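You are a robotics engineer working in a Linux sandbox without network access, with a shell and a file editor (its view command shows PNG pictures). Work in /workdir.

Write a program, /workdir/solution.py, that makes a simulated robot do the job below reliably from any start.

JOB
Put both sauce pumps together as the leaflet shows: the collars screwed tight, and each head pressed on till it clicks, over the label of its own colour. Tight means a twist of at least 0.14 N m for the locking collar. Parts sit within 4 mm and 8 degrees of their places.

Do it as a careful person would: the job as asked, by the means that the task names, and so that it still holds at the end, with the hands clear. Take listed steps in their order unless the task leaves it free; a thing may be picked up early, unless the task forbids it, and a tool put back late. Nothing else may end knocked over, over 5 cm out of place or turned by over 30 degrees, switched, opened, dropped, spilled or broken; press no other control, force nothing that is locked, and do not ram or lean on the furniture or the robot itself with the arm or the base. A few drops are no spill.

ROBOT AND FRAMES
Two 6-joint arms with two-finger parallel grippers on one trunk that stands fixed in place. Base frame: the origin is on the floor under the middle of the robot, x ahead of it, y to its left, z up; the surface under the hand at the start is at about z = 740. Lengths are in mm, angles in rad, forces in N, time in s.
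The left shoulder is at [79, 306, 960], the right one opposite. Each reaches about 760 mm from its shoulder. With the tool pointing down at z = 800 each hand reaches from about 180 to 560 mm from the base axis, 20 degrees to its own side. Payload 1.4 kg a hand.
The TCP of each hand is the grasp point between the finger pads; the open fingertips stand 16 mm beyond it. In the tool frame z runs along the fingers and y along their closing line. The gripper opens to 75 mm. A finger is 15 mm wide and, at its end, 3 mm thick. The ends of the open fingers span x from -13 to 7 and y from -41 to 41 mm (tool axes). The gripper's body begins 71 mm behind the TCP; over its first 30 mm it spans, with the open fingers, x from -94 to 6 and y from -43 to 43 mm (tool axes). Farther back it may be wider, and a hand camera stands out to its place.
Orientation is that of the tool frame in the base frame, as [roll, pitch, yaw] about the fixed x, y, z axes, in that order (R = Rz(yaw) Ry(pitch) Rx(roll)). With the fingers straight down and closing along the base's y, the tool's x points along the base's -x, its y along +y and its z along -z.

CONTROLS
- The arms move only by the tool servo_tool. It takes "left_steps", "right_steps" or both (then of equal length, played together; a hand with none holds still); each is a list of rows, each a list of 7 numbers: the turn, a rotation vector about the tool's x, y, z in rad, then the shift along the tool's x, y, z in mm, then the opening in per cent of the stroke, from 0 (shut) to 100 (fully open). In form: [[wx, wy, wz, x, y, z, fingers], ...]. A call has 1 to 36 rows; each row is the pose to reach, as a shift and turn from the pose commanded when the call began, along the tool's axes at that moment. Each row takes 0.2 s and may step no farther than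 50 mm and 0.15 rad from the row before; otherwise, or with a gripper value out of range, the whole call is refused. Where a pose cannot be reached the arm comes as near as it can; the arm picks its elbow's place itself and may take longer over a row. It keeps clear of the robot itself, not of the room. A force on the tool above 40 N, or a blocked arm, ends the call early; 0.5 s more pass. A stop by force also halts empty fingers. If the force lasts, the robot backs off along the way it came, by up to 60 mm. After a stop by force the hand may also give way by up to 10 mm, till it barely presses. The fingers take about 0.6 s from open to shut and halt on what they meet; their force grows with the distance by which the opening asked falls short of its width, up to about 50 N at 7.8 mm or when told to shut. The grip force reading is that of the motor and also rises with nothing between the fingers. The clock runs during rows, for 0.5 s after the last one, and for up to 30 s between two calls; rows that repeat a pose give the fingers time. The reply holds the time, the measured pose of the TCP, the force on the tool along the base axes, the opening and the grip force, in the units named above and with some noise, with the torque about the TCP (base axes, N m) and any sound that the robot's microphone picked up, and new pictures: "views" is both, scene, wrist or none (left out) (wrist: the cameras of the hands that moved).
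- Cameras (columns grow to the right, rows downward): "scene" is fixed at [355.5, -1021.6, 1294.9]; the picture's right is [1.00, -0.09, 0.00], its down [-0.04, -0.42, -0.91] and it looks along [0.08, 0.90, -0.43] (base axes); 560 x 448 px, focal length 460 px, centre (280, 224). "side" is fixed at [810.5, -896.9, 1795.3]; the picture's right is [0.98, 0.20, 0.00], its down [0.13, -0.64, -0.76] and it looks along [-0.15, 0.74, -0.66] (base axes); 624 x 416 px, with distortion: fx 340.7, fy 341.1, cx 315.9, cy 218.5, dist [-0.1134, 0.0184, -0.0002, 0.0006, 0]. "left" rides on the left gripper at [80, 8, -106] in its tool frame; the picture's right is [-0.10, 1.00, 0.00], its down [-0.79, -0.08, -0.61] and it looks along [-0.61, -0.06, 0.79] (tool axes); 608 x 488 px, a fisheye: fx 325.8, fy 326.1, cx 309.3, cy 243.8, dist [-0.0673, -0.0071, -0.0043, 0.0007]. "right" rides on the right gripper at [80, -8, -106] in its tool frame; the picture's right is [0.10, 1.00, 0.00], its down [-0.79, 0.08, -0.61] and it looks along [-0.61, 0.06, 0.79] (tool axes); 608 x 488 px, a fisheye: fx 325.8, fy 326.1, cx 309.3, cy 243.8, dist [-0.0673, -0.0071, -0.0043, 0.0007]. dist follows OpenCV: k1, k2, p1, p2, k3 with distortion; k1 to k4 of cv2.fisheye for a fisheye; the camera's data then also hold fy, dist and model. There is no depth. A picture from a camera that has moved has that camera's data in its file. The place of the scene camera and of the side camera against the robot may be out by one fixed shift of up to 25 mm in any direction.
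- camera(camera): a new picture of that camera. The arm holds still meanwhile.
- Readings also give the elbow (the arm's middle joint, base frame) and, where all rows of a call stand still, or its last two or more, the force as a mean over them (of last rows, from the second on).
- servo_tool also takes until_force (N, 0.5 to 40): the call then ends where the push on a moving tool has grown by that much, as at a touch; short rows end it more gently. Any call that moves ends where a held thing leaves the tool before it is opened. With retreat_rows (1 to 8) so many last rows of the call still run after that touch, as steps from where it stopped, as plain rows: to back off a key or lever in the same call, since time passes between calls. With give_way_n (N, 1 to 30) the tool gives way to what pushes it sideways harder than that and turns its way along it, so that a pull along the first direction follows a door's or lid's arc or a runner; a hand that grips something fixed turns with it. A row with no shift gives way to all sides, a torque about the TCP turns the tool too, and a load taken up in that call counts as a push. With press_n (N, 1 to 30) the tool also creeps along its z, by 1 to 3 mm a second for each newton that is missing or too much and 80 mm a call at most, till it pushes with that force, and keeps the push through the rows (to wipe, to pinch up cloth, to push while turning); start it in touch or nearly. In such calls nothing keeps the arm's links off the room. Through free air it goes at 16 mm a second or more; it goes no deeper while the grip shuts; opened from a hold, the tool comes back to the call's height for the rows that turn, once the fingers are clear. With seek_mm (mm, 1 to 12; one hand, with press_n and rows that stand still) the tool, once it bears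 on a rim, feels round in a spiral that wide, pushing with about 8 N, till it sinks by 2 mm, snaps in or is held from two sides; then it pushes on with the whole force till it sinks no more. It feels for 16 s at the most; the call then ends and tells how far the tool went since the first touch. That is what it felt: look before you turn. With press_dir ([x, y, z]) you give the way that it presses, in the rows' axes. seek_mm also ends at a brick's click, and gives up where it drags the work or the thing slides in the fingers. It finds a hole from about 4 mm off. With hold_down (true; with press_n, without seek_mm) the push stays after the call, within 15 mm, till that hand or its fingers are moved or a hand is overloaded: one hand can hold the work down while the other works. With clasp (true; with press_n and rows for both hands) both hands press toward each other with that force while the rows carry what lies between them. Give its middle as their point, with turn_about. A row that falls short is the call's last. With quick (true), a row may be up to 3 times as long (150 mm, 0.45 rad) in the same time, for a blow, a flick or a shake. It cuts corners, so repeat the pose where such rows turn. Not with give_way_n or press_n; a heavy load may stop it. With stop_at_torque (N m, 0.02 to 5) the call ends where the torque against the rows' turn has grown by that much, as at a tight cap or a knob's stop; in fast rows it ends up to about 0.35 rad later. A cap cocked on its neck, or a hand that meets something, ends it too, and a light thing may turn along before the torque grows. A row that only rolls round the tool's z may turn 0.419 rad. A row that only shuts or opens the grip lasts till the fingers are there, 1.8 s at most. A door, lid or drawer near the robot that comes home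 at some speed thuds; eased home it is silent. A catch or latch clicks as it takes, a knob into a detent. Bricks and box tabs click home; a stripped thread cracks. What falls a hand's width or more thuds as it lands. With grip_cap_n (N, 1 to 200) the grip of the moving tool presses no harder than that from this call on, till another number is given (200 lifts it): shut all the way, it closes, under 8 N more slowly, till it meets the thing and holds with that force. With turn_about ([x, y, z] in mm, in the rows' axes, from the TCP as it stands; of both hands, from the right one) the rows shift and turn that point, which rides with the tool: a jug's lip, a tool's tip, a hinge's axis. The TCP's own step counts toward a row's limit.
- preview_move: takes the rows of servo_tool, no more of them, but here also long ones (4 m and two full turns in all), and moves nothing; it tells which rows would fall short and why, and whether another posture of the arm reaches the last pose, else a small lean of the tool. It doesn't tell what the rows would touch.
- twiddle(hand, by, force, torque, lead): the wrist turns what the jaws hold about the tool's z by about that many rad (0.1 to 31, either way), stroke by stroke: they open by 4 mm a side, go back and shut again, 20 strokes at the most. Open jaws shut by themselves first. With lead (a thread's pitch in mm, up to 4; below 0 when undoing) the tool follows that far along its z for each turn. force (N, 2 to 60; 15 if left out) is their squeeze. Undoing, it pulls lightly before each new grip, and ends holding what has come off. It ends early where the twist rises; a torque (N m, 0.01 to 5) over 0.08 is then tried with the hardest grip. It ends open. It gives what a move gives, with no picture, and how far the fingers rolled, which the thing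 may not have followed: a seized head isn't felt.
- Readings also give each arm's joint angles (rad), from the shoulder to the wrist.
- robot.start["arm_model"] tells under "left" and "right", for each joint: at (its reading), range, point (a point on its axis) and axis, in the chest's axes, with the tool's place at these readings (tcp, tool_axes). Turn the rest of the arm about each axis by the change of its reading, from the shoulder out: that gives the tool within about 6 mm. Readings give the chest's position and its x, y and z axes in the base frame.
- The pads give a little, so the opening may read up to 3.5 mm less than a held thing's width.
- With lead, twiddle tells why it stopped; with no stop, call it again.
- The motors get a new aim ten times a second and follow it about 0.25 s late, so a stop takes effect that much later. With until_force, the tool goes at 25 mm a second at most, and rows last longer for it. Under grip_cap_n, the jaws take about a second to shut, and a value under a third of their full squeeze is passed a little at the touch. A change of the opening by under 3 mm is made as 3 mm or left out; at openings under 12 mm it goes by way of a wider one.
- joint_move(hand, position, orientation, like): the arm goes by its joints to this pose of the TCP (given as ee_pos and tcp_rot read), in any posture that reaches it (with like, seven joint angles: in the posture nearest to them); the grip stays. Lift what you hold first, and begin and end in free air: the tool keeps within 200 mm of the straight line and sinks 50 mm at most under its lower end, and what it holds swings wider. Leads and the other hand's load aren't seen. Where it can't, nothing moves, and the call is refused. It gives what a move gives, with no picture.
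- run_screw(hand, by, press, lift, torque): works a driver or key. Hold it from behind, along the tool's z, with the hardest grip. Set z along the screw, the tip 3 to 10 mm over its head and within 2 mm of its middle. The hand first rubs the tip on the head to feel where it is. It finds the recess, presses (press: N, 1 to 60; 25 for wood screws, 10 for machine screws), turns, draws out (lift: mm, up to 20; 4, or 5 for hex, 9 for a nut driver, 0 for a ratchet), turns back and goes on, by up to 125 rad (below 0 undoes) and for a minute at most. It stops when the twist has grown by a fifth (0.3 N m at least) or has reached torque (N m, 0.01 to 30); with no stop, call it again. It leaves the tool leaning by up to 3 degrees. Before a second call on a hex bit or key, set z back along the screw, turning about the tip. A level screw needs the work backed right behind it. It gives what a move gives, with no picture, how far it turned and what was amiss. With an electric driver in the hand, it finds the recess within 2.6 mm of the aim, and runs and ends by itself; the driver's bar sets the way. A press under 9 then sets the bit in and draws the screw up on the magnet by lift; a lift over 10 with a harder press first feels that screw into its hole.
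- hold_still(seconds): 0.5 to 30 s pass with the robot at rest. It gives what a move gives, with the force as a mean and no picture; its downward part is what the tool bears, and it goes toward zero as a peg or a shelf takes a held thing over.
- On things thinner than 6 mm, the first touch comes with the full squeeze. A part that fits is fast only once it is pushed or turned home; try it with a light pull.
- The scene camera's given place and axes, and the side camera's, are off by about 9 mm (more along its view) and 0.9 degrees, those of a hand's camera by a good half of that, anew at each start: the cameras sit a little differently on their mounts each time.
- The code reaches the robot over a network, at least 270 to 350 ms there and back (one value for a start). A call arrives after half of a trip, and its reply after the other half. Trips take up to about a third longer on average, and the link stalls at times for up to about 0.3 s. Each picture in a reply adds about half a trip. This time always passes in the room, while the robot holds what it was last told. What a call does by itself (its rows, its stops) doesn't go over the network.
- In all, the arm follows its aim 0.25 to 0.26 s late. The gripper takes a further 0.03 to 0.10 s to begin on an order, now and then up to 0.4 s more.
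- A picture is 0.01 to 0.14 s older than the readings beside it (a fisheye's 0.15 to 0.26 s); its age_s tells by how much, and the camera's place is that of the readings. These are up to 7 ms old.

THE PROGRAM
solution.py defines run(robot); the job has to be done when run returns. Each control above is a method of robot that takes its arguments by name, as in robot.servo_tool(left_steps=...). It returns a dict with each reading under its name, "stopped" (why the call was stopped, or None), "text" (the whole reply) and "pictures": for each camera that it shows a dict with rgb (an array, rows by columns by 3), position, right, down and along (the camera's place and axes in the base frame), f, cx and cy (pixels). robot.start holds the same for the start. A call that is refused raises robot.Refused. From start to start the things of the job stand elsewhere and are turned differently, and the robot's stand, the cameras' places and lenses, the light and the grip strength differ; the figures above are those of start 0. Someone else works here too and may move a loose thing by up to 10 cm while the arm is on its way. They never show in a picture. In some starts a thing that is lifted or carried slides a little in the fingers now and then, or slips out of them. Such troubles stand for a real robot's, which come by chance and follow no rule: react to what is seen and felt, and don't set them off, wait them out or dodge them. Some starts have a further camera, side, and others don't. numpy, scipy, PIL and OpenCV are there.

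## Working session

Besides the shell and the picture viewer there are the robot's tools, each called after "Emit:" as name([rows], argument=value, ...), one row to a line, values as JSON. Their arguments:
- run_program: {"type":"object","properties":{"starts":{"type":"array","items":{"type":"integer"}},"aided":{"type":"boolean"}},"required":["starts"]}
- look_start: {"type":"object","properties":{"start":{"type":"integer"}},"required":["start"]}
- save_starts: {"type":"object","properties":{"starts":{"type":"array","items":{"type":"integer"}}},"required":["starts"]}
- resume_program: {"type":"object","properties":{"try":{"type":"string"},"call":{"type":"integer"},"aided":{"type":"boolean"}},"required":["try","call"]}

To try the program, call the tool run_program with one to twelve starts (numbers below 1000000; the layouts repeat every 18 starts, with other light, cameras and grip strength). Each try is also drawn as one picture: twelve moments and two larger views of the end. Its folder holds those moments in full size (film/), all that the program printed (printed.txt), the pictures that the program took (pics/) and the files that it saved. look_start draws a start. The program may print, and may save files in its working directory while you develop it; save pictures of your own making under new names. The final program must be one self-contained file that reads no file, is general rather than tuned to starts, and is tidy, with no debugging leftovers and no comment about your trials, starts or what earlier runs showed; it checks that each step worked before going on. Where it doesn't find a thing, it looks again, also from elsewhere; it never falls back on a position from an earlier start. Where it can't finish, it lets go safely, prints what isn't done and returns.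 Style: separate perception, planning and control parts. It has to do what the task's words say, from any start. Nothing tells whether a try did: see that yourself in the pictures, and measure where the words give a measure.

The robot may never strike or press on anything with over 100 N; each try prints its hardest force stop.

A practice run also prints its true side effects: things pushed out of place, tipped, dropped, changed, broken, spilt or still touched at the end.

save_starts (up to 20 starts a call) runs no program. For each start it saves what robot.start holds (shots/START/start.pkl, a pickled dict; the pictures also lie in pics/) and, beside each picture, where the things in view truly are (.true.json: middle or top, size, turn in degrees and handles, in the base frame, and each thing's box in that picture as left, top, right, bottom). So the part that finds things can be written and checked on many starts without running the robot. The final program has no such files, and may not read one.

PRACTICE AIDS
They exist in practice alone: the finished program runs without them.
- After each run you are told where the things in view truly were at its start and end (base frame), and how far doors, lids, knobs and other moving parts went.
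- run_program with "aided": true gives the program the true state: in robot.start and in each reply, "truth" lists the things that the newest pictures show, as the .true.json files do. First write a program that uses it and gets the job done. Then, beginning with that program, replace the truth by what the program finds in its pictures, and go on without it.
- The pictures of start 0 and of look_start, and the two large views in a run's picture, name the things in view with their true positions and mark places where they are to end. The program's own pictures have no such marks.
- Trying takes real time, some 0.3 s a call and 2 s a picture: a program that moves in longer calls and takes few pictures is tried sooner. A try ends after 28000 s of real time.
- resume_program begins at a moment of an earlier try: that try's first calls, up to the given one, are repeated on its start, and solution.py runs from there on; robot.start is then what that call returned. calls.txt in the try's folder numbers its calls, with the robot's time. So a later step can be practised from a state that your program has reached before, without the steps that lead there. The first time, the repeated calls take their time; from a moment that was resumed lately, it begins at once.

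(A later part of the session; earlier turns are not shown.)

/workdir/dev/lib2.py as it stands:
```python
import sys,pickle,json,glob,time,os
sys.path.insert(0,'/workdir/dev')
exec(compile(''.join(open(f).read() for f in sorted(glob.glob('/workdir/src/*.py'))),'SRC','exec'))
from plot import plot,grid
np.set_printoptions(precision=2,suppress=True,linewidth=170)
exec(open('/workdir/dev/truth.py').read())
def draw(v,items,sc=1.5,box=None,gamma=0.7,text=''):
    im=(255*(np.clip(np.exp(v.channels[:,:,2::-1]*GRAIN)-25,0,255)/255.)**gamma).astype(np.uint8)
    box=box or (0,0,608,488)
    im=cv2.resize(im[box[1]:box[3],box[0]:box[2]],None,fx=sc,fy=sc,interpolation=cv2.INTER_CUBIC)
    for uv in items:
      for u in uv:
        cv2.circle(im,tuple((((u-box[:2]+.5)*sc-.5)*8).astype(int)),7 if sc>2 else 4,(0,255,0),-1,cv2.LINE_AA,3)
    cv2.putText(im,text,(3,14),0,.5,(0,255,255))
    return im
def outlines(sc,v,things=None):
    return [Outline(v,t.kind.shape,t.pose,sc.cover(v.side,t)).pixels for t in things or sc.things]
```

```bash
cd /workdir && cat src/e_scene.py
```

```text
# ======================================================================
# Perception: one Kalman filter over the arms' errors and the things' poses
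# ======================================================================

SIDES = ("left", "right")
# The read joints, how hard each is driven (-1 to 1), and the fingers' opening.
Stance = namedtuple("Stance", "joints drive opening")
# An arm's errors: its joints' offsets, play and sag, the twists of its base and camera, and a rest that drifts.
OFFSET, PLAY, SAG, BASE, MOUNT, REST = (slice(k, k + 6) for k in range(0, 36, 6))
USUAL_ERRORS = np.r_[np.zeros(6), -0.0036, -0.0014, -0.0008, -0.0019, -0.0023, -0.0014, 0, 0, 0, 0.008, 0.018, 0,
                     np.zeros(18)]
ERROR_SPREAD = np.r_[0.012, 0.014, 0.017, 0.05, 0.035, 0.045, np.full(6, 0.0008), 0, 0.001, 0.001, 0.008, 0.01, 0,
                     8, 8, 9, 0.02, 0.022, 0, 4.5, 4, 5, 0.006, 0.006, 0.006, 1.1, 1.1, 1.1, 0.004, 0.004, 0.004]
SHAPE_ERROR = np.diag(np.square([0.12, 0.12, 0.12, 0.002, 0.002, 0.002]))
SCALE_ERROR = 0.009
NO_SIGN, GOOD_FIT, LIKELY_FIT, SURE_FIT = 0.25, 0.33, 0.42, 0.62


def spread(level, vertical, tilt, yaw):
    """The covariance of a twist."""
    return np.diag(np.square([level, level, vertical, tilt, tilt, yaw]))


NUDGE = spread(2.5, 0.1, 0.002, 0.04)
ASTRAY = spread(4, 4, 0.014, 0.014)


class Arm:
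    """Where an arm's hand and camera truly are, from its readings and the errors learnt so far."""

    def __init__(self, side, start, slot):
        self.side, self.slot = side, slot
        self.kinematics = Kinematics(start["arm_model"][side], np.array(start["chest position"]))
        self.errors = USUAL_ERRORS.copy()
        self.lens = View(start["pictures"][side], side, None)
        self.mount = inverse(read_tool(start, side)) @ self.lens.camera
        self.stance = Stance(self.kinematics.solve(read_tool(start, side)), np.zeros(6), start[side + "_grip_width"])
        self.abode = self.stance.joints
        self.barred = []
        self.refresh()

    def refresh(self):
        joints, drive, _ = self.stance
        self.load = self.kinematics.gravity(joints)
        self.bias = self.errors[OFFSET] + self.errors[SAG] * self.load
        self.footing = nudged(pose(self.kinematics.base), self.errors[BASE]) @ pose(-self.kinematics.base)
        tool, points, axes = self.kinematics.forward(joints + self.bias + self.errors[PLAY] * drive)
        self.points, self.axes = apply(self.footing, points), axes @ self.footing[:3, :3].T
        self.tool = nudged(self.footing @ tool, self.errors[REST])
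        self.eye = nudged(self.mount, self.errors[MOUNT])

    def joint_rates(self):
        """The twist about the base frame's origin for a turn of each joint."""
        return np.vstack([np.cross(self.points, self.axes).T, self.axes.T])

    def rates(self, of_camera):
        """The twist of the tool or the camera about the base frame's origin for each of the errors."""
        joints = self.joint_rates()
        mount = about(-apply(self.tool, self.eye[:3, 3])) @ block_diag(*[self.tool[:3, :3]] * 2)
        return np.hstack([joints, joints * self.stance.drive, joints * self.load, about(-self.points[0]),
                          mount * of_camera, about(-self.tool[:3, 3])])

    def joints_for(self, tools):
        return self.kinematics.solve(inverse(self.footing) @ tools) - self.bias

    def tool_at(self, joints):
        return self.footing @ self.kinematics.tool(joints + self.bias)

    def hand_bulk(self, tool, opening):
        return gripper_bulk(tool, opening) + Bulk([(CAMERA_STALK, tool), (CAMERA_BODY, tool @ self.eye)])

    def links_at(self, joints):
        _, points, axes = self.kinematics.forward(joints + self.bias)
        return link_bulk(apply(self.footing, points), axes)

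    def bulk(self):
        return self.hand_bulk(self.tool, self.stance.opening) + self.links_at(self.stance.joints)


def read_tool(reply, side):
    roll, pitch, yaw = reply[side + "_tcp_rot"]
    return pose(reply[side + "_ee_pos"], rotation(EZ * yaw) @ rotation(EY * pitch) @ rotation(EX * roll))


class Thing:
    """A thing on the table; while an arm holds it, its place is counted in that tool's frame."""

    def __init__(self, kind, place, slot):
        self.kind, self.place, self.slot = kind, place, slot
        self.holder = None
        self.lost = self.fitted = False

    @property
    def pose(self):
        return self.holder.tool @ self.place if self.holder else self.place

    @property
    def middle(self):
        return apply(self.pose, EZ * self.kind.height / 2)

    def bulk(self):
        return self.kind.shape.bulk(self.pose)

    def give(self, *amounts):
        """The covariance of the held thing's twist, if it gives by such amounts (tool axes) between the pads."""
        root = about(self.place[:3, 3] - PAD) * amounts
        return root @ root.T

    def slack(self):
        """How the thing may have moved unnoticed."""
        return self.give(2.5, 0.2, 2.5, 0.005, 0.06, 0.02) if self.holder else NUDGE


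class Scene:
    """All that is known of the arms and the things, with the covariance of it."""

    def __init__(self, start):
        size = len(ERROR_SPREAD)
        self.arms = {side: Arm(side, start, slice(k * size, (k + 1) * size)) for k, side in enumerate(SIDES)}
        self.covariance = np.diag(np.tile(ERROR_SPREAD, 2) ** 2)
        self.things = []
        self.clutter = Bulk()

    def stances(self):
        return {side: arm.stance for side, arm in self.arms.items()}

    def take_stances(self, stances):
        """Takes new readings. An arm's rest of error wanders a little with each move, and fades as it goes elsewhere."""
        for side, stance in stances.items():
            arm = self.arms[side]
            rest = np.arange(len(self.covariance))[arm.slot][REST]
            away = np.linalg.norm(stance.joints - arm.abode)
            if away > 0.2:
                kept, arm.abode = np.exp(-away / 0.7), stance.joints
                arm.errors[REST] *= kept
                self.covariance[rest] *= kept
                self.covariance[:, rest] *= kept
                wander = 1 - kept ** 2
            else:
                wander = np.linalg.norm(stance.joints - arm.stance.joints) + 0.004 * np.abs(stance.drive - arm.stance.drive).sum()
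            self.covariance[rest, rest] += wander * ERROR_SPREAD[REST] ** 2
            arm.stance = stance
            arm.refresh()

    def unsettle(self, arm, share):
        """Allows that an arm's rest of error has changed by a share of its usual size."""
        self.covariance[arm.slot, arm.slot][REST, REST] += np.diag((share * ERROR_SPREAD[REST]) ** 2)

    def add(self, kind, place, covariance):
        thing = Thing(kind, place, slice(len(self.covariance), len(self.covariance) + 6))
        self.covariance = block_diag(self.covariance, covariance)
        self.things.append(thing)
        return thing

    def put(self, thing, place, covariance):
        """Forgets what was known of a thing's pose, for this."""
        thing.place, thing.holder, thing.lost = place, None, False
        self.covariance[thing.slot] = self.covariance[:, thing.slot] = 0
        self.covariance[thing.slot, thing.slot] = covariance

    def lose(self, thing):
        """The thing is not where it was; its pose is only kept as a hint."""
        self.put(thing, thing.pose, NUDGE)
        thing.lost = True

    def loosen(self, thing, covariance):
        self.covariance[thing.slot, thing.slot] += covariance

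    def jostle(self, things, pivot, covariance):
        """Allows that some things have moved together, by a twist about a pivot."""
        rates = np.zeros((len(self.covariance), 6))
        for thing in things:
            rates[thing.slot] = about(thing.pose[:3, 3] - pivot)
        self.covariance += rates @ covariance @ rates.T

    def hand_over(self, thing, holder):
        """From now on the thing rides with an arm's tool or, with None, stays where it is."""
        place, rates = thing.pose, self._rates(thing)
        if holder:
            rates[:, holder.slot] -= holder.rates(False)
        rates = about(place[:3, 3]) @ rates
        if holder:
            rates, place = block_diag(*[holder.tool[:3, :3].T] * 2) @ rates, inverse(holder.tool) @ place
        change = np.eye(len(self.covariance))
        change[thing.slot] = rates
        self.covariance = change @ self.covariance @ change.T
        thing.place, thing.holder = place, holder

    def _rates(self, thing):
        """A thing's twist about the base frame's origin for each number of the filter's state."""
        rates = np.zeros((6, len(self.covariance)))
        rates[:, thing.slot] = about(-thing.pose[:3, 3])
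        if thing.holder:
            rates[:, thing.slot] = rates[:, thing.slot] @ block_diag(*[thing.holder.tool[:3, :3]] * 2)
            rates[:, thing.holder.slot] = thing.holder.rates(False)
        return rates

    def _absorb(self, rates, information, evidence):
        across = self.covariance @ rates.T
        gain = across @ np.linalg.inv(np.eye(len(rates)) + information @ rates @ across)
        self.covariance = self.covariance - gain @ information @ across.T
        self.covariance = (self.covariance + self.covariance.T) / 2
        change = gain @ evidence
        for arm in self.arms.values():
            arm.errors += change[arm.slot]
            arm.refresh()
        for thing in self.things:
            thing.place = nudged(thing.place, change[thing.slot])

    def insist(self, thing, weights, amount, noise):
        """Takes it as known, within noise, that the weighted sum of the thing's own twist is that amount."""
        rates = np.zeros((1, len(self.covariance)))
        rates[0, thing.slot] = weights
        self._absorb(rates, np.array([[noise ** -2]]), np.array([amount * noise ** -2]))

    def relate(self, thing, other, place, covariance):
        """Takes it as known, within the covariance of a twist, that the thing has this pose against the other."""
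        rates = about(thing.pose[:3, 3]) @ (self._rates(thing) - self._rates(other))
        information = np.linalg.inv(covariance)
        self._absorb(rates, information, information @ difference(place, thing.pose))

    def _absorb_fit(self, rates, fit, sight=np.zeros(3)):
        """Learns from a fit, allowing that the shape is not exact and that its size tells its distance only so well."""
        depth = np.r_[SCALE_ERROR * sight, 0, 0, 0]
        damping = np.linalg.inv(np.eye(6) + fit.information @ (SHAPE_ERROR + np.outer(depth, depth)))
        self._absorb(rates, damping @ fit.information, damping @ fit.evidence)

    def bulk(self, but=()):
        """All that is known to be on the table or in a hand."""
        return self.clutter + Bulk(piece for thing in self.things if thing not in but and not thing.lost
                                   for piece in thing.bulk().pieces)

    def cover(self, side, but=()):
        """What may hide things from an arm's camera."""
        return sum((gripper_bulk(arm.tool, arm.stance.opening) if arm.side == side else arm.bulk()
                    for arm in self.arms.values()), self.bulk(but))

    def aim(self, view):
        """Sets the view's camera where the filter has it."""
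        self.take_stances(view.stances)
        arm = self.arms[view.side]
        view.camera = arm.tool @ arm.eye
        view.cover = gripper_bulk(arm.tool, arm.stance.opening)
        return arm

    def _rates_in(self, view, thing):
        """A thing's twist against a view's camera for each number of the filter's state."""
        arm = self.aim(view)
        rates = self._rates(thing)
        rates[:, arm.slot] -= arm.rates(True)
        return about(thing.pose[:3, 3]) @ rates

    def fit(self, view, thing, looser=np.zeros((6, 6))):
        """Fits a thing in a view without learning from it."""
        rates = self._rates_in(view, thing)
        covariance = rates @ self.covariance @ rates.T + rates[:, thing.slot] @ looser @ rates[:, thing.slot].T
        return fit_shape(view, thing.kind.shape, thing.pose, covariance + SHAPE_ERROR, self.cover(view.side, [thing]))

    def take_bearings(self, view, things):
        """Allows that the view's camera is farther off than expected, if all these things together fit better so."""
        arm = self.aim(view)
        origin = pose(arm.tool[:3, 3])
        group = Group([(thing.kind.shape, inverse(origin) @ thing.pose) for thing in things])
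        rates = about(origin[:3, 3] - things[0].pose[:3, 3]) @ self._rates_in(view, things[0])
        expected = rates @ self.covariance @ rates.T + SHAPE_ERROR
        near, far = (fit_shape(view, group, origin, covariance, self.cover(view.side, things))
                     for covariance in (expected, expected + ASTRAY))
        fit = far if (far.quality - near.quality) * far.extent > 4 else near
        if fit.quality > GOOD_FIT:
            damping = np.linalg.inv(np.eye(6) + fit.information @ spread(0.8, 0.8, 0.003, 0.003))
            information = damping @ fit.information
            if fit.twist @ information @ np.linalg.solve(np.eye(6) + expected @ information, fit.twist) > 14:
                self.covariance[arm.slot, arm.slot][REST, REST] += ASTRAY
            self._absorb(rates, information, damping @ fit.evidence)
        return fit

    def seen_at(self, view, thing, place):
        """Learns that a thing shows roughly at this place in a view."""
        rates, information = self._rates_in(view, thing), np.linalg.inv(spread(3, 3, 0.015, 0.01))
        self._absorb(rates, information, information @ difference(place, thing.pose))

    def doubt_again(self):
        """Keeps the estimates but forgets how sure it was of the arms, to go over the same views once more."""
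        size = 2 * len(ERROR_SPREAD)
        self.covariance = block_diag(np.diag(np.tile(ERROR_SPREAD, 2) ** 2) / 4, self.covariance[size:, size:])

    def study_fingers(self, view):
        """Learns from the fingers in a view how its camera sits on the hand."""
        arm = self.aim(view)
        rates = np.zeros((6, len(self.covariance)))
        rates[:, arm.slot] = about(arm.tool[:3, 3]) @ (arm.rates(False) - arm.rates(True))
        fit = fit_shape(view, fingers_shape(arm.stance.opening), arm.tool, rates @ self.covariance @ rates.T, Bulk())
        if fit.quality > 0.45:
            self._absorb_fit(rates, fit)
        return fit

    def study(self, view, things, shifty=()):
        """Learns from how these things show in a view, one after the other; gives their fits.

        The shifty ones are also looked for some way off, and taken to have moved if they fit better there.
        """
        fits = {}
        for thing in things:
            if not thing.lost:
                fits[thing] = self.fit(view, thing)
                for slack, enough in ((thing.slack(), 0.75), (9 * thing.slack(), 0.5)):
                    if thing in shifty and fits[thing].quality < enough:
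                        elsewhere = self.fit(view, thing, slack)
                        if (elsewhere.quality - max(fits[thing].quality, GOOD_FIT) - 0.04) * elsewhere.extent > 8:
                            self.loosen(thing, slack)
                            fits[thing] = elsewhere
                if fits[thing].quality > GOOD_FIT:
                    self._absorb_fit(self._rates_in(view, thing), fits[thing], thing.pose[:3, 3] - view.camera[:3, 3])
        self.aim(view)
        return fits
```

```bash
cd /workdir && cat src/h_grips.py
```

```text
# ======================================================================
# Planning: where each part goes
# ======================================================================

# How a part goes in: into which thing, through a mouth how high on that one, how deep it is pushed and how much farther
# it gets later; how deep the first try aims, from what depth on it has entered, and how far short it is still home;
# from how high it is brought, with which pushes in turn, and with how much play (level, vertical, tilt, yaw) it sits.
Fitting = namedtuple("Fitting", "support mouth depth farther probe entry short clear forces play")
HEAD_FITTING = Fitting(PISTON, 88, 12, 0, 15, 1.5, 1.5, 16, (8, 12, 16, 20, 24, 27, 30, 33), (0.6, 1.0, 0.02, 0.05))
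FITTINGS = {JAR: Fitting(STAND, 50, 44, 0, 8, 2.8, 3.0, 16, (3, 6, 10), (1.2, 0.6, 0.005, 0.025)),
            LID: Fitting(JAR, 105, 6, 0, 11, 1.3, 1.2, 16, (6, 12, 18), (0.3, 0.5, 0.005, 0.008)),
            BARREL: Fitting(LID, 14, 80, 0, 8, 2.8, 2.0, 16, (4, 8, 14), (0.7, 0.6, 0.007, 0.06)),
            SPRING: Fitting(BARREL, 110, 36, 68, 8, 2.8, 10, 16, (0, 2), (1.0, 1.0, 0.01, 0.01)),
            PISTON: Fitting(BARREL, 110, 44, 0, 13, 2.2, 2.0, 16, (4, 7, 11, 16), (0.7, 1.5, 0.025, 0.01)),
            COLLAR: Fitting(PISTON, 75, 36.7, 6, 8, 2.8, 2.5, 29, (3, 5, 7), (0.8, 1.5, 0.015, 0.01)),
            **{kind: HEAD_FITTING for kind in HEADS.values()}}


class Seat:
    """A part's place: down through the mouth of its support, on the parts of the earlier seats."""

    def __init__(self, part, colour, stand, earlier):
        self.part, self.colour, self.earlier = part, colour, list(earlier)
        self.fitting, self.stack = FITTINGS[part.kind], [seat.part for seat in earlier]
        self.support = next(thing for thing in (stand, *self.stack) if thing.kind is self.fitting.support)
        self.guide = stand if part.kind.folds == 1 else self.support
        self.mouth = np.array([BAY_X[colour] * (self.support is stand), 0, self.fitting.mouth])
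        self.depth, self.turn = self.fitting.depth, 0.0

    def at(self, height):
        """The part's pose with its foot so far above the mouth."""
        return upright(*(apply(self.support.pose, self.mouth) + EZ * height), yaw_of(self.guide.pose) + self.turn)

    @property
    def home(self):
        return self.at(-self.depth)

    @property
    def height(self):
        """How far the part's foot is above the mouth."""
        return self.part.pose[2, 3] - self.at(0)[2, 3]

    def halts(self):
        """Where the part may have come to rest if it was lost over its seat."""
        heights = (*np.arange(0, -self.fitting.depth, -10), -self.fitting.depth, -self.depth)
        return [self.at(height) for height in dict.fromkeys(heights) if self.is_under_part(150)]

    def is_under_part(self, within):
        return np.linalg.norm((self.part.pose - self.home)[:2, 3]) < within

    def go_farther(self):
        self.depth = self.fitting.depth + self.fitting.farther

    def yaw_miss(self, place):
        """How far a place is turned from the nearest turn in which the part fits."""
        folds = self.part.kind.folds
        return wrap(yaw_of(place) - yaw_of(self.home), 2 * np.pi / folds) if folds else 0.0

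    def align(self, place):
        """Of the turns in which the part fits, takes the one nearest to a place."""
        self.turn += yaw_of(place) - yaw_of(self.home) - self.yaw_miss(place)

    def in_line(self, tilt):
        """Whether the part passes through the mouth; the deeper it is, the less it can be off, however it looks."""
        deep = max(-self.height, 0)
        aside = (apply(self.part.pose, EZ * min(deep, self.part.kind.height)) - self.at(0)[:3, 3])[:2]
        return not self.part.lost and np.linalg.norm(aside) < 4.5 + deep / 12 and tilt_of(self.part.pose) < tilt + deep / 600

    def has_entered(self):
        return self.in_line(0.2) and self.height < -self.fitting.entry

    def holds(self):
        """Whether the part sits as it should."""
        return (self.in_line(0.05) and -4 < self.height + self.depth < self.fitting.short + 1.5
                and abs(self.yaw_miss(self.part.pose)) < 0.1)

    def bind(self, scene):
        """Tells the scene that the fitted part may have moved, but only within its play."""
        play = spread(*self.fitting.play)
        self.align(self.part.pose)
        scene.loosen(self.part, play / 4)
        scene.relate(self.part, self.support, self.home, play)

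    def adopt(self, scene):
        """From now on the part is known by its seat."""
        self.align(self.part.pose)
        scene.put(self.part, self.home, 100 * spread(*self.fitting.play))
        self.bind(scene)
        self.part.fitted = True


def plan_seats(scene, stand):
    """All seats in the leaflet's order; of two like parts, each bay gets the one on its side."""
    pumps = []
    for colour, x in BAY_X.items():
        seats = []
        for kind in (JAR, LID, BARREL, SPRING, PISTON, COLLAR, HEADS[colour]):
            alike = [thing for thing in scene.things if thing.kind is kind]
            part = max(alike, key=lambda thing: thing.pose[1, 3] * x * np.copysign(1, stand.pose[1, 0]))
            seats.append(Seat(part, colour, stand, seats))
        pumps.append(seats)
    return [seat for pair in zip(*pumps) for seat in pair]


# ======================================================================
# Planning: grips, and which arm takes a part where
# ======================================================================

# A way to hold a part: the fingertips' height over its foot, its width between the pads, the squeeze,
# the sides to take it from, and what it costs to use this hold.
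Hold = namedtuple("Hold", "height width force azimuths cost", defaults=[0])
ALL_ROUND = tuple(np.radians(range(0, 360, 15)))
ACROSS, ALONG = (np.pi / 2, -np.pi / 2), (0, np.pi)
HOLDS = {JAR: [Hold(80, 58, 18, ACROSS)], LID: [Hold(8.5, 58, 25, ACROSS), Hold(15.5, 50, 35, ALONG, 7)],
         BARREL: [Hold(95, 26, 30, ALL_ROUND)], SPRING: [Hold(44, 17.6, 15, ALL_ROUND)],
         PISTON: [Hold(60, 12.1, 25, ALL_ROUND)], COLLAR: [Hold(3, 37.6, 30, ALL_ROUND)],
         **{kind: [Hold(6, 29.6, 45, ALL_ROUND)] for kind in HEADS.values()}}
FLIPPED_HOLDS = [Hold(3, 58, 25, ACROSS), Hold(15.5, 51, 25, ACROSS, 5)]
PITCHES = np.radians([0, 10, 20, 30, 40, 50, -10, -20, -30, -40])
SPARE_OPENING, RELEASE_OPENING = 22.0, 12.0
OVER_PART, OVER_PISTON = 38.0, 65.0

# An arm's trip with a part: the grip is the tool's pose in the part's frame, the goal the part's pose at the end.
Leg = namedtuple("Leg", "arm hold opening grip goal cost")


def grip_of(hold, azimuth, pitch):
    turn = tool_turn(azimuth, pitch)
    lowest = ((FINGERTIP_CORNERS - PAD) @ turn[2]).min()
    return pose(EZ * (hold.height - lowest) - turn @ PAD, turn)


@functools.lru_cache(maxsize=None)
def grips_for(kind):
    """All ways to take a part, each a hold and the tool's pose; the shut fingers stay clear of a head's spout."""
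    spout = Bulk((solid, np.eye(4)) for solid in kind.shape.solids[2:] if kind in HEADS.values())
    grips = [(hold, grip_of(hold, azimuth, pitch)) for hold in HOLDS[kind] for azimuth in hold.azimuths for pitch in PITCHES]
    return [(hold, grip) for hold, grip in grips if gripper_bulk(grip, hold.width).gap(spout, 4) > 3]


def level_grips(kind, place, heights):
    """Ways to take a toppled part at some heights along it, with the fingers closing level."""
    hold, heading = HOLDS[kind][0], np.arctan2(place[1, 2], place[0, 2])
    turns = [place[:3, :3].T @ tool_turn(heading + flip, pitch) for flip in ALONG for pitch in PITCHES]
    grips = [(hold._replace(height=height), pose(EZ * (height + 5) - turn @ PAD, turn)) for height in heights for turn in turns]
    return [(hold, grip) for hold, grip in grips if gripper_bulk(grip, hold.width + 3).gap(kind.shape.bulk(np.eye(4)), 1) > 0]


def flipped_grips(holds, pitches, offset=0.0):
    """Ways to take an upside-down lid so far from its middle, toward the end over which the hand leans."""
    grips = [(hold, upside_down(LID) @ grip_of(hold, azimuth, pitch))
             for hold, azimuth, pitch in itertools.product(holds, ACROSS, pitches)]
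    return [(hold, shifted(grip, -EY * offset * np.sign(grip[1, 2]))) for hold, grip in grips]


def fingertips_height(tools):
    return (tools[..., 2, :3] @ FINGERTIP_CORNERS.T).min(-1) + tools[..., 2, 3]


def headroom(tool, things):
    """How far a tool must rise for its fingertips to be well over some things."""
    return max(thing.bulk().corners()[:, 2].max() for thing in things) + 12 - fingertips_height(tool)


def alike_poses(kind, place):
    """All poses in which an upright part looks the same."""
    return turned_round([place], kind.folds or len(ALL_ROUND))


class Stop:
    """Prices tool poses at which an arm takes or leaves a part, coming from so many mm above."""

    def __init__(self, scene, arm, part, rise, spare, ignored=()):
        self.scene, self.arm, self.rise, self.spare = scene, arm, rise, spare
        self.space = Space(scene, arm, (part, *ignored), with_other_arm=False)
        self.space.load = []
        self.known = {}

    def opening(self, hold):
        return min(hold.width + self.spare, FULL_OPENING)

    def strain(self, tools):
        """Grows as the tool slants and the joints near their ends; infinite beyond, or if the fingers don't close level."""
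        raised = tools.copy()
        raised[..., 2, 3] += self.rise
        joints = self.arm.joints_for(tools)
        leeway = np.minimum(self.arm.kinematics.leeway(joints), self.arm.kinematics.leeway(self.arm.joints_for(raised)))
        slant, cant = np.arccos(np.clip(-tools[..., 2, 2], -1, 1)), np.abs(tools[..., 2, 1])
        strain = 0.12 / np.maximum(leeway, LEEWAY) + 0.05 * joints[..., 5] ** 2 + 2.5 * slant ** 2 + 30 * cant ** 2
        return np.where((leeway > LEEWAY) & (cant < 0.2), strain, np.inf)

    def crowding(self, tool, hold):
        """Grows as the arm nears other things; infinite where it would touch them."""
        key = tool.round(3).tobytes()
            gap, wide = 12, self.opening(hold)
            for up, opening in ((0, wide), (min(self.rise, 30), wide), (0, hold.width)):
                gap = self.space.clearance(self.arm.joints_for(shifted(tool, EZ * up)), opening, gap) if gap > 1 else gap
            self.known[key] = ((12 - gap) / 5) ** 2 if gap > 1 else np.inf


def best_leg(ways, place, taking, goals, leaving):
    """The cheapest of some ways for an arm to take a part from a place to one of some goals, or None."""
    if not ways:
        return None
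    holds, grips = zip(*ways)
    starts = place @ np.array(grips)
    floor = floor_at(taking.scene, apply(place, EZ * holds[0].height))
    starts[:, 2, 3] += np.maximum(floor + 2.5 - fingertips_height(starts), 0)
    grips = inverse(place) @ starts
    ends = goals @ grips[:, None]
    costs = (taking.strain(starts) + [hold.cost for hold in holds])[:, None] + leaving.strain(ends)
    best = None
    for k, g in zip(*np.unravel_index(np.argsort(costs, axis=None), costs.shape)):
        if costs[k, g] >= (best.cost if best else np.inf):
            break
        cost = costs[k, g] + taking.crowding(starts[k], holds[k])
        cost += leaving.crowding(ends[k, g], holds[k]) if cost < np.inf else 0
        if cost < (best.cost if best else np.inf):
            best = Leg(leaving.arm, holds[k], taking.opening(holds[k]), grips[k], goals[g], cost)
    return best


def cheapest(legs):
    return min(filter(None, legs), key=lambda leg: leg.cost, default=None)


def free_spots(scene, part, count):
    """Clear, level places between and on the trays, the nearest to both arms first."""
    outline = np.c_[rounded_rectangle(*TRAY_HALF), np.zeros(4)]
    corners = np.vstack([apply(tray.pose, outline) for tray in trays_of(scene)])[:, :2]
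    edges = ConvexHull(corners).equations
    grid = np.mgrid[tuple(slice(low, high, 25) for low, high in zip(corners.min(0), corners.max(0)))].reshape(2, -1).T
    grid = grid[(grid @ edges[:, :2].T + edges[:, 2]).max(1) < -45]
    reach = np.max([np.linalg.norm(grid - arm.kinematics.base[:2], axis=1) for arm in scene.arms.values()], axis=0)
    others, room, spots = scene.bulk([part]), drum(55, 0, 110), []
    for x, y in grid[np.argsort(reach)]:
        spot = resting(scene, upright(x, y, 0))
        if all(np.linalg.norm((spot - other)[:2, 3]) > 40 for other in spots) and Bulk([(room, spot)]).gap(others, 1) > 0:
            spots.append(spot)
        if len(spots) == count:
            break
    return spots


def lying_spots(kind, spots):
    return [spot @ rest for spot in turned_round(spots, 12) for rest in TOPPLED.get(kind, [])[:1]]


def next_leg(last_leg, first_leg, place, halts):
    """The last leg from a place or, if it is cheaper, the first of two by way of a halt; and whether it is the last."""
    best = direct = last_leg(place)
    least = direct.cost if direct else np.inf
    for halt in halts if least > 7 else []:
        second = last_leg(halt)
        later = second.cost + 2 if second else np.inf
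        first = later + 1 < least and first_leg(halt)
        if first and first.cost + later < least:
            best, least = first, first.cost + later
    return best, best is direct


class Mover:
    """Plans legs that take a part from the floor to the floor, with either arm."""

    def __init__(self, scene, part, spare):
        self.part, self.kind, self.spots = part, part.kind, free_spots(scene, part, 8)
        self.stops = [Stop(scene, arm, part, OVER_PART, spare) for arm in scene.arms.values()]

    def leg(self, ways, place, goals):
        return cheapest(best_leg(ways, place, stop, np.reshape(goals, (-1, 4, 4)), stop) for stop in self.stops)

    def shift(self, spot):
        return self.leg(grips_for(self.kind), self.part.pose, alike_poses(self.kind, spot))

    def stand_up(self, place):
        ways = grips_for(self.kind) if tilt_of(place) < 0.7 else level_grips(self.kind, place, [HOLDS[self.kind][0].height])
        return self.leg(ways, place, turned_round(self.spots))

    def shift_lying(self, spot):
        ways = level_grips(self.kind, self.part.pose, self.kind.height * np.array([0.45, 0.3, 0.55]))
        legs = {slope: self.leg(ways, self.part.pose, turned_round([propped(self.kind, spot, slope)]))
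                for slope in (0, -0.3, 0.3)}
        return cheapest(leg and leg._replace(cost=leg.cost + 20 * abs(slope)) for slope, leg in legs.items())

    def overturn(self, place):
        """Swings an upside-down lid past its balance and sets it on an edge, from where it drops upright."""
        tips = [pose(-6 * EZ) @ swing(EX, np.array([0, -43 * end, 6]), 1.25 * end) for end in (1, -1)]
        ways = flipped_grips(FLIPPED_HOLDS[:1], np.radians([-40, -35, 35, 40, 45, 50]), 30)
        return self.leg(ways, place, turned_round(self.spots)[:, None] @ tips)

    def shift_flipped(self, spot):
        return self.leg(flipped_grips(FLIPPED_HOLDS, PITCHES), self.part.pose, [spot])


def plan_righting(scene, part):
    """The leg that stands a toppled part on a free spot or, first, lays it so that a hand can stand it up."""
    mover = Mover(scene, part, RELEASE_OPENING)
    flipped = part.kind is LID and part.pose[2, 2] < 0
    last_leg, first_leg = (mover.overturn, mover.shift_flipped) if flipped else (mover.stand_up, mover.shift_lying)
    leg, _ = next_leg(last_leg, first_leg, part.pose, lying_spots(part.kind, mover.spots))
    if leg is None:
        raise Snag(f"no grip stands the {part.kind.name} up")
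    return leg


def plan_leg(scene, seat):
    """The next leg on a part's way to its seat, and whether it ends there; if not, it ends at a spot to change grip."""
    part, kind = seat.part, seat.part.kind
    if has_toppled(part.pose):
        return plan_righting(scene, part), False
    mover = Mover(scene, part, SPARE_OPENING)
    seating = [Stop(scene, stop.arm, part, seat.depth + seat.fitting.clear, RELEASE_OPENING, seat.stack) for stop in mover.stops]

    def to_seat(place):
        return cheapest(best_leg(grips_for(kind), place, take, alike_poses(kind, seat.home), leave)
                        for take, leave in zip(mover.stops, seating))

    turns = np.arange(0, 2 * np.pi / kind.folds, np.pi / 6) if kind.folds else [0]
    halts = [spot @ upright(0, 0, 0, yaw) for spot in mover.spots[:6] for yaw in turns]
    leg, direct = next_leg(to_seat, mover.shift, part.pose, halts)
    if leg is None:
        raise Snag(f"no grip takes the {kind.name} to its place")
    return leg, direct


def plan_push(scene, seat):
    """How to take hold again of a part that has entered its seat."""
    stops = (Stop(scene, arm, seat.part, OVER_PISTON, SPARE_OPENING, seat.stack) for arm in scene.arms.values())
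    leg = cheapest(best_leg(grips_for(seat.part.kind), seat.part.pose, stop, seat.home[None], stop) for stop in stops)
    if leg is None:
        raise Snag(f"no grip gets at the {seat.part.kind.name} in its place")
    return leg


def plan_parking(scene, part, hold):
    """A free spot on which the arm that holds a part can stand it, or else lay it."""
    stop, spots = Stop(scene, part.holder, part, OVER_PART, RELEASE_OPENING), free_spots(scene, part, 14)
    for goals in (turned_round(spots), turned_round(lying_spots(part.kind, spots))):
        tools = goals @ inverse(part.place)
        strains = stop.strain(tools)
        for k in np.argsort(strains):
            if strains[k] < 6 and stop.crowding(tools[k], hold) < 2:
                return goals[k]
    raise Snag(f"there is no room to put the {part.kind.name} down")


# How an arm turns a collar: the pitch of its grip, the side from which it begins, and how far it goes on clockwise.
Stroke = namedtuple("Stroke", "arm pitch azimuth sweep merit")


def plan_stroke(scene, seat):
    """The longest stroke that either arm can give a collar in one hold; the hand comes and goes at its middle."""
    hold, step = HOLDS[COLLAR][0], np.pi / 18
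    foot, best = pose(seat.part.pose[:3, 3]), None
    for pitch, arm in itertools.product(sorted(PITCHES, key=abs), scene.arms.values()):
        tools = np.array([foot @ grip_of(hold, -step * k, pitch) for k in range(36)])
        usable = arm.kinematics.leeway(arm.joints_for(tools)) > 0.1
        if best is None or usable.sum() * step - 3 * abs(pitch) > best.merit:
            stop = Stop(scene, arm, seat.part, OVER_PISTON, RELEASE_OPENING, seat.stack)
            usable[usable] = [stop.crowding(tool, hold) < 3 for tool in tools[usable]]
            steps = np.array([np.r_[np.roll(usable, -k), False].argmin() - 1 for k in range(36)])
            first, sweep = steps.argmax(), steps.max() * step
            stroke = Stroke(arm, pitch, -step * first, sweep, sweep - 3 * abs(pitch))
            middle = foot @ grip_of(hold, stroke.azimuth - sweep / 2, pitch)
            if sweep > 0.4 and stop.strain(middle) < np.inf and (best is None or stroke.merit > best.merit):
                best = stroke
    if best is None:
        raise Snag("no arm can turn the collar")
    return best
```

```bash
cd /workdir && cat dev/lg.sh && dev/lg.sh 048_start48 30 100 | cut -c1-220 | head -150
```

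```text
#!/bin/bash
# lg.sh RUN_startN from to [width]
awk -v a=${2:-0} -v b=${3:-99999} '$1>=a && $1<=b' /workdir/runs/$1/log.txt | grep -v "^ *[0-9]* *File\|~~~\|head pan\|bearings.*\] $" | sed -E 's/ +/ /g;s/\[ /[/g;s/ sd \[[^]]*\]//;s/measured off/m/;s/aimed off/a/' | cut -c1-${4:-170}
 39 look l 
 41 bearings 0.66/225 [-0.1 -6.6 -2.6 6.1 -3.2 10. ] ASTRAY
 41 look l 
 44 look l 
 44 finds find_ yellow head 19 views [314 -153 758]/t0:0.70 [399 493 758]/t0:0.12 [314 469 758]/t0:0.12
 44 finds find_ red head 19 views [315 470 758]/t0:0.73 [466 -406 754]/t0:0.22 [326 -419 754]/t0:0.18
 44 finds toppl jar 19 views [281 549 789]/t91:0.23 [275 410 797]/t106:0.20
 44 finds find_ jar 19 views [465 -251 796]/t0:0.74 [472 589 796]/t0:0.58 [386 570 796]/t0:0.25
 47 look l 
 47 confirm jar [472. 589. 796.] 0.58 True
 47 finds toppl lid 20 views [325 573 749]/t178:0.44 [331 -231 758]/t170:0.35 [321 -445 750]/t180:0.00
 47 finds find_ lid 20 views [322 572 754]/t0:0.68 [332 -229 754]/t0:0.62 [380 -432 750]/t0:0.29
 50 look r 
 50 confirm lid [332. -229. 754.] 0.62 True
 50 finds toppl barrel 21 views [497 507 799]/t1:0.60 [498 -167 799]/t2:0.53 [368 -408 765]/t86:0.31
 50 finds find_ barrel 21 views [498 507 799]/t0:0.63 [499 -167 799]/t0:0.53 [448 -430 795]/t0:0.30
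 53 look r 
 53 confirm barrel [499. -167. 799.] 0.53 True
 53 finds find_ collar 22 views [374 425 752]/t0:0.86 [368 -101 752]/t0:0.78 [459 -89 752]/t0:0.28
 53 finds find_ piston 22 views [405 -169 788]/t0:0.71 [402 497 788]/t0:0.67 [468 430 788]/t0:0.18
 53 finds find_ spring 22 views [466 429 774]/t0:0.80 [458 -96 774]/t0:0.78 [382 -421 770]/t0:0.36
 53 CHECKPOINT fitting the yellow pump's jar rss 258 t 240.1 wall 584 cpu 107
 53 TAKE jar right at [465. -252. 745.] tilt 0 pitch 20 cost 1.3 h 80
 55 look r *jar:0.78/144
 57 look r *jar:0.78/165
 59 look r *jar:0.65/188
 60 gripped 57.7 17.5 place [28. 0. 93.7] F [1.5 0. 5.8] M [0.04 0.21 0.07]
 62 look r *jar:0.66/173
 64 look r *stand:0.67/188
 66 bearings 0.43/202 [20.1 -5.5 12.3 -12.8 17.9 -6.9] ASTRAY
 66 SHIFTED FAR jar
 66 look l *stand:0.37/236 *jar:0.70/103
 67 SHIFTED FAR jar
 67 look r *stand:0.07/170 *jar:0.67/173
 67 m [-0.9 0.1 20. ] rot [0.2 0.1 0.4] q 0.68 st 0.0 | jar [360 84 862] y-79 t1 sta [392 92 765] y101 t0
 68 a [1.9 -0. 4.8] rot [0.5 -0.3 0.1] at mouth [0.98 -1.4 ]
 69 SHIFTED FAR jar
 69 look l *stand:0.39/193 *jar:0.79/74
 70 SHIFTED FAR jar
 70 look r *stand:0.04/178 *jar:0.67/171
 70 m [1.5 -0.4 4.5] rot [0.6 -0.3 0.1] q 0.70 st 0.0 | jar [362 84 847] y-80 t0 sta [392 92 765] y101 t0
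 76 a [1. 2.5 6.1] rot [0.7 -0.4 0.1] at mouth [-0.12 0.75]
 77 dipped off [-1.2 1.1 0.3] rot [0.1 0. 0.2] at mouth [-1.3 0.97] F [-2. -1.7 3.4] M [-0.1 -0.12 -0.01]
 78 SHIFTED FAR jar
 78 look l *stand:0.42/178 *jar:0.71/74
 79 SHIFTED FAR jar
 79 look r *stand:0.05/180 *jar:0.64/151
 79 m [-0.1 2.1 0.2] rot [0.4 -0.7 0.5] q 0.66 st 0.0 | jar [360 86 843] y-80 t0 sta [392 92 765] y101 t0
 81 a [1.5 2. 6.9] rot [0.5 -0.4 -0.2] at mouth [0.21 0.04]
 82 SHIFTED FAR jar
 82 look l *stand:0.38/196 *jar:0.68/77
 83 SHIFTED FAR jar
 83 look r *stand:0.05/177 *jar:0.69/172
 83 m [0.8 2.4 7. ] rot [0.4 -0.4 -0.2] q 0.68 st 0.0 | jar [361 86 850] y-80 t0 sta [392 92 765] y101 t0
 84 a [1.6 1.4 6.8] rot [0.7 -0.6 0.1] at mouth [0.28 -0.57]
 85 dipped off [-0.7 0.2 0.4] rot [0.1 -0.1 0.3] at mouth [-0.82 0.04] F [-1.7 -1.6 3.6] M [-0.06 -0.12 -0.02]
 86 SHIFTED FAR jar
 86 look l *stand:0.40/195 *jar:0.67/77
 87 SHIFTED FAR stand
 87 SHIFTED FAR jar
 87 look r *stand:0.44/141 *jar:0.68/172
 87 m [-35.5 21.9 1. ] rot [0.1 -0.3 -0.3] q 0.68 st 0.5 | jar [361 84 843] y-80 t0 sta [392 92 765] y101 t0
 89 a [0.3 0.7 6.5] rot [0.3 -0.5 0.3] at mouth [-1.1 -1.12]
 90 SHIFTED FAR jar
 90 look l *stand:0.04/206 *jar:0.65/62
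 91 SHIFTED FAR stand
 91 SHIFTED FAR jar
 91 look r *stand:0.66/181 *jar:0.68/170
 91 m [-4.1 22.6 5.9] rot [0.3 -0.4 -0.1] q 0.67 st 0.1 | jar [396 63 848] y-79 t0 sta [392 92 765] y101 t0
 97 a [1.2 1.3 5.4] rot [0.7 -0.5 0.1] at mouth [-0.07 -0.14]
 98 dipped off [1. 1. 4.8] rot [0.7 -0.4 0.1] at mouth [-0.09 -0.3 ] F [-2.3 -2.5 4.4] M [-0.12 -0.14 -0.06]
 99 SHIFTED FAR jar
 99 look l *stand:0.06/193 *jar:0.71/60
 100 SHIFTED FAR jar
 100 look r *stand:0.64/183 *jar:0.64/147
 100 m [5.2 2.2 -1.6] rot [1. -2.9 0.2] q 0.65 st 0.1 | jar [402 42 841] y-79 t2 sta [392 92 765] y101 t0
```

```bash
cd /workdir && cat dev/x_harness.py dev/x_res.py dev/ck.py dev/x_a.py; cat dev/vw.py
```

```text
def _doubt_between(self, thing, other, point):
    rates = (about(point) @ (self._rates(thing) - self._rates(other)))[:3]
    return rates @ self.covariance @ rates.T
Scene.doubt_between=_doubt_between

# ---------------- dev harness ----------------
import re, sys, resource, pickle, io, os, time, traceback, glob, builtins
np.set_printoptions(precision=2,suppress=True,linewidth=200)
ALLK={k.name:k for k in (STAND,*TRAYS.values(),JAR,LID,BARREL,SPRING,PISTON,COLLAR,*HEADS.values())}
class Proxy:
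    def __init__(s,robot,n=0): s.robot=robot;s.n=n;s.start=robot.start;s.Refused=robot.Refused;s.last=None;s.truth=[]
    def __getattr__(s,name):
        f=getattr(s.robot,name)
        def g(**k):
            try: r=f(**k)
            except s.Refused as e:
                log('REFUSED',name,e);raise
            s.n+=1;s.last=r if 'time' in r else s.last
            extra=[l for l in r['text'].split('\n') if not l.startswith(('time','left_','right_','chest','camera','picture','head pan'))and l.strip() and 'joints allow' not in l]
            extra=[l for l in extra if not l.startswith('stops so far')]
            if name!='camera' and (r['stopped'] or extra): log('   !',name,r['stopped'],extra,r['left_grip_width'],r['right_grip_width'])
            if 'truth' in r and r.get('pictures'): s.truth=r['truth']['things'] if isinstance(r['truth'],dict) else r['truth']
            return r
        return g
T0=(time.time(),time.process_time());PX=[None];LOGF=[None];JOB=[None]
def log(*a):
    if LOGF[0] is None: LOGF[0]=open('log.txt','w')
    builtins.print('%4d'%(PX[0].n if PX[0] else 0),*[round(x,2) if isinstance(x,float) else x for x in a],file=LOGF[0],flush=True)
def print(*a):
    log('>>>',*a)
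    if a[0]=='Snag:':
        tb=traceback.extract_tb(a[1].__traceback__);log('    at',' > '.join(f.name for f in tb if f.name not in('g','persist')))
        log('    truth',all_truth());checkpoint(JOB[0],'snag')
    if a[0]!='Done:': builtins.print(PX[0].n,*a)
class Pk(pickle.Pickler):
    def persistent_id(s,o):
        if isinstance(o,Proxy): return ('robot',0)
        if isinstance(o,Kind): return ('kind',o.name)
        if isinstance(o,type) and globals().get(o.__name__) is o and o.__module__==Scene.__module__: return ('cls',o.__name__)
class Upk(pickle.Unpickler):
    def persistent_load(s,p): return PX[0] if p[0]=='robot' else ALLK[p[1]] if p[0]=='kind' else globals()[p[1]]
def checkpoint(job,tag):
    for a in job.scene.arms.values(): a.lens.channels=None
    views,job.eyes.first_views=job.eyes.first_views,[]
    with open(f'ck_{PX[0].n}.pkl','wb') as f: Pk(f).dump(job)
    job.eyes.first_views=views
    log('CHECKPOINT',tag,'rss',resource.getrusage(resource.RUSAGE_SELF).ru_maxrss//1024,'t',PX[0].last and PX[0].last.get('time'),'wall %.0f cpu %.0f'%(time.time()-T0[0],time.process_time()-T0[1]))
def restore(path):
    PX[0].n=int(path.split('_')[-1][:-4]);job=Upk(open(path,'rb')).load()
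    for s in job.seats: s.fitting=FITTINGS[s.part.kind]
    return job
def wrapm(cls,name,after=None,before=None):
    f=getattr(cls,name)
    def g(self,*a,**k):
        if before: before(self,*a,**k)
        r=f(self,*a,**k)
        if after: after(self,r,*a,**k)
        return r
    setattr(cls,name,g)
LOOKS=[]
def keep_look(scene,v,focus=()):
    LOOKS.append(dict(n=PX[0].n,side=v.side,camera=v.camera,lens=(v.focal,v.centre,v.distortion),things=[(t.kind.name,t.pose,t in focus,t.lost,t.holder and t.holder.side) for t in scene.things],
        tools={s:(a.tool,a.stance.opening) for s,a in scene.arms.items()},truth=PX[0].truth))
def after_look(self,r,hand,*focus):
    v,F=r
    log('  look',hand.side[0],' '.join('%s%s:%.2f/%d'%('*' if t in focus else '',t.kind.name.replace(' ','')[:7],f.quality,f.extent) for t,f in F.items() if t in focus or f.extent>20 and f.quality<.5 and 'tray' not in t.kind.name))
    keep_look(self.scene,v,focus)
wrapm(Eyes,'look',after_look)
def rel(seat):
    d=difference(seat.part.pose,seat.at(0));return 'off %s rot %s'%(d[:3].round(1),np.degrees(d[3:]).round(1))
def fmt(t): return '%s %s y%.0f t%.0f'%(t['name'].split()[-1][:3],np.array(t['centre']).round().astype(int),t.get('yaw',0),t.get('tilt',0))
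def tru(part):
    c=[t for t in PX[0].truth if part.kind.name.split()[-1] in t['name'] and 'centre' in t]
    return fmt(min(c,key=lambda t:np.linalg.norm(t['centre']-part.middle))) if c else ''
def all_truth(): return ' '.join(fmt(t) for t in PX[0].truth if 'centre' in t)
def fz(hand): return 'F %s M %s'%(hand.wrench[:3].round(1),hand.wrench[3:].round(2))
def at_mouth(s): return (difference(s.part.pose,s.seat.at(0))[:3]-s.hand.arc(s.part.pose[:3,3])[:3]*s.seat.height)[:2]
wrapm(Fitter,'measure',lambda s,r,*a,**k:log(' measured',rel(s.seat),'q %.2f'%r,'sd',np.sqrt(np.diag(s.scene.doubt_between(s.part,s.seat.support,s.part.pose[:3,3]))).round(2),'st %.1f'%np.degrees(tilt_of(s.seat.support.pose)),'|',tru(s.part),tru(s.seat.support)))
wrapm(Fitter,'take_aim',lambda s,r,*a,**k:log(' aimed',rel(s.seat),'at mouth',at_mouth(s)))
wrapm(Fitter,'call_watcher',lambda s,r:s.watcher or log('NO WATCHER'))
_jq=joint_quality
def joint_quality(fits,doubt=1.0):
    r=_jq(fits,doubt)
    if sys._getframe(1).f_code.co_name=='check_spring': LOOKS.extend(dict(n=-PX[0].n-k/10,dummy=1) for k in range(len(fits)));log(' spring shows',float(r),[round(f.extent) for f in fits],tru(cur().part))
    return r
def cur(): return JOB[0].steps[0]
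wrapm(Hand,'dip',lambda s,r,*a:log(' dipped',rel(cur().seat),'at mouth',at_mouth(cur()),fz(s)))
def after_slide(s,r,target,pace=.4,force=None,point=None):
    if force is not None and JOB[0].steps and isinstance(cur(),Fitter): log(' lowered',force,rel(cur().seat),fz(s))
wrapm(Hand,'slide',after_slide)
wrapm(Handler,'grip',lambda s,r,part,hold,t:log(' gripped',s.worker.arm.stance.opening,PX[0].last[s.worker.side+'_grasp_force'],'place',part.place[:3,3].round(1),fz(s.worker)))
wrapm(Handler,'take',before=lambda s,part,leg,*a:log('TAKE',part.kind.name,leg.arm.side,'at',part.pose[:3,3].round(),'tilt %.0f pitch %.0f cost %.1f h %.0f'%(np.degrees(tilt_of(part.pose)),-np.degrees(np.arcsin(leg.grip[2,0])),leg.cost,leg.hold.height)))
wrapm(Handler,'set_down',before=lambda s,spot:log('SET DOWN',spot[:3,3].round(),'tilt %.0f'%np.degrees(tilt_of(spot))),after=lambda s,r,spot:log('   now',all_truth()))
wrapm(Scene,'take_bearings',lambda s,f,v,t:log('   bearings %.2f/%d'%(f.quality,f.extent),(f.twist*[1,1,1,1e3,1e3,1e3]).round(1),'ASTRAY' if s.covariance[s.arms[v.side].slot,s.arms[v.side].slot][30,30]>1.5 else ''))
def log_loosen(s,t,c):
    if np.array_equal(c,t.slack()): log('   SHIFTED',t.kind.name)
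    if np.array_equal(c,9*t.slack()): log('   SHIFTED FAR',t.kind.name)
wrapm(Scene,'loosen',before=log_loosen)
def logged(fn):
    def g(scene,plan,kind,*a):
        r=fn(scene,plan,kind,*a)
        log('  finds',fn.__name__[:5],kind.name,len(plan.views),'views',' '.join('%s/t%.0f:%.2f'%(apply(p,EZ*kind.height/2).round().astype(int),np.degrees(tilt_of(p)),q) for p,q in sorted(r,key=lambda e:-e[1])[:3]));return r
    return g
find_places,toppled_places=logged(find_places),logged(toppled_places)
wrapm(Eyes,'confirm',lambda s,r,t,v,p,q:q<SURE_FIT and log('   confirm',t.kind.name,apply(p,EZ*t.kind.height/2).round(),'%.2f'%q,r))
wrapm(Job,'persist',before=lambda s,a:checkpoint(s,s.steps[0].name if s.steps else 'start'))
def start_harness(robot,ck=None):
    PX[0]=Proxy(robot)
    JOB[0]=restore(ck) if ck else Job(PX[0])
    return JOB[0]
def end_harness():
    pickle.dump(LOOKS,open('looks.pkl','wb'))
TW=[]
wrapm(Screwer,'twist',lambda s,r:TW.append('%.2f'%r))
def after_turn(s,r): log(' stroke %.0f tight %s total %.0f idle %.2f z %.1f'%(np.degrees(r),s.tight,np.degrees(s.turned),np.median(s.idle_moments),s.seat.height),' '.join(TW),fz(s.hand));TW.clear()
wrapm(Screwer,'turn',after_turn)
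wrapm(Screwer,'check',before=lambda s:log('SCREWED',s.hand.side,'pitch %.0f sweep %.0f'%(np.degrees(s.stroke.pitch),np.degrees(s.stroke.sweep)),rel(s.seat),tru(s.collar)))
def run_dev(robot,ck=None,recover=False):
    job=start_harness(robot,ck)
    try:
        try:
            if not job.seats: job.prepare()
            if recover:
                try: job.recover()
                except Snag as snag: print('Snag:',snag)
            job.work()
        except Snag as snag: print('Giving up:',snag)
        except Exception: log(traceback.format_exc());checkpoint(job,'crash');builtins.print(traceback.format_exc()[-600:])
        job.finish()
    except Exception: log(traceback.format_exc())
    checkpoint(job,'end');end_harness()
def run(robot):
    work=Job.work
    def short(job):
        job.steps=job.steps[:1];work(job)
    Job.work=short
    run_dev(robot,'/workdir/runs/045_start32/ck_231.pkl',True)
# load a checkpoint offline
exec(open('/workdir/dev/lib2.py').read())
ALLK={k.name:k for k in (STAND,*TRAYS.values(),JAR,LID,BARREL,SPRING,PISTON,COLLAR,*HEADS.values())}
class Upk(pickle.Unpickler):
    def persistent_load(s,p): return None if p[0]=='robot' else ALLK[p[1]] if p[0]=='kind' else globals()[p[1]]
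def load_ck(run,n):
    job=Upk(open(f'/workdir/runs/{run}/ck_{n}.pkl','rb')).load()
    for s in job.seats: s.fitting=FITTINGS[s.part.kind]
    for a in job.scene.arms.values():
        if not hasattr(a,'barred'): a.barred=[];a.lens.size=np.array([608,488])
    return job
def run(robot): run_dev(robot)
# usage: vw.py run n1,n2,.. [half-size] [scale] [overlay 0/1] [cols]
exec(open('/workdir/dev/lib2.py').read())
ALLK={k.name:k for k in (STAND,*TRAYS.values(),JAR,LID,BARREL,SPRING,PISTON,COLLAR,*HEADS.values())}
def load_looks(run):
    d=glob.glob(f'/workdir/runs/{run}*')[0];L=pickle.load(open(d+'/looks.pkl','rb'))
    pics=sorted(glob.glob(d+'/pics/*.png'),key=lambda f:int(os.path.basename(f).split('_')[0]))
    if 'k' in L[0]:
        for l in L: l['file']=pics[l['k']]
    else:
        for l,p in zip(L,pics[-len(L):]): l['file']=p
    return {l['n']:l for l in L}
def view_of(l):
    f,c,dist=l['lens']
    v=View(dict(rgb=cv2.imread(l['file'])[:,:,::-1],f=f[0],fy=f[1],cx=c[0],cy=c[1],dist=dist,position=l['camera'][:3,3],right=l['camera'][:3,0],down=l['camera'][:3,1],along=l['camera'][:3,2]),l['side'],None)
    return v
def cover_of(l,but):
    return Bulk([pc for i,(n,p,fo,lost,h) in enumerate(l['things']) if i!=but and not lost for pc in ALLK[n].shape.bulk(p).pieces]+[pc for t,o in l['tools'].values() for pc in gripper_bulk(t,o).pieces])
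def show(l,half=90,sc=2.5,overlay=1):
    v=view_of(l);fo=[(n,p) for n,p,f,_,h in l['things'] if f]
    held=[(n,p) for n,p,f,_,h in l['things'] if h]
    items=[Outline(v,ALLK[n].shape,p,cover_of(l,i)).pixels for i,(n,p,f,lost,h) in enumerate(l['things']) if not lost] if overlay else []
    box=None
    if half and fo:
        n,p=(held or fo)[-1];u=v.project(apply(p,EZ*(8 if held else ALLK[n].height*float(os.environ.get("ZF",.6)))));u=np.clip(u,(half,half*.8),(608-half,488-half*.8)).astype(int)
        box=(u[0]-half,u[1]-int(half*.8),u[0]+half,u[1]+int(half*.8))
    return draw(v,items,sc,box,0.7,'%d %s'%(l['n'],l['side']))
if __name__=='__main__':
    a=sys.argv;L=load_looks(a[1]);half=int(a[3]) if len(a)>3 else 90;sc=float(a[4]) if len(a)>4 else 2.5
    ov=[int(c) for c in a[5]] if len(a)>5 else [1]
    cv2.imwrite('/workdir/v/a.jpg',grid([show(L[int(n)],half,sc,o) for n in a[2].split(',') for o in ov],int(a[6]) if len(a)>6 else 2),[1,88])
```

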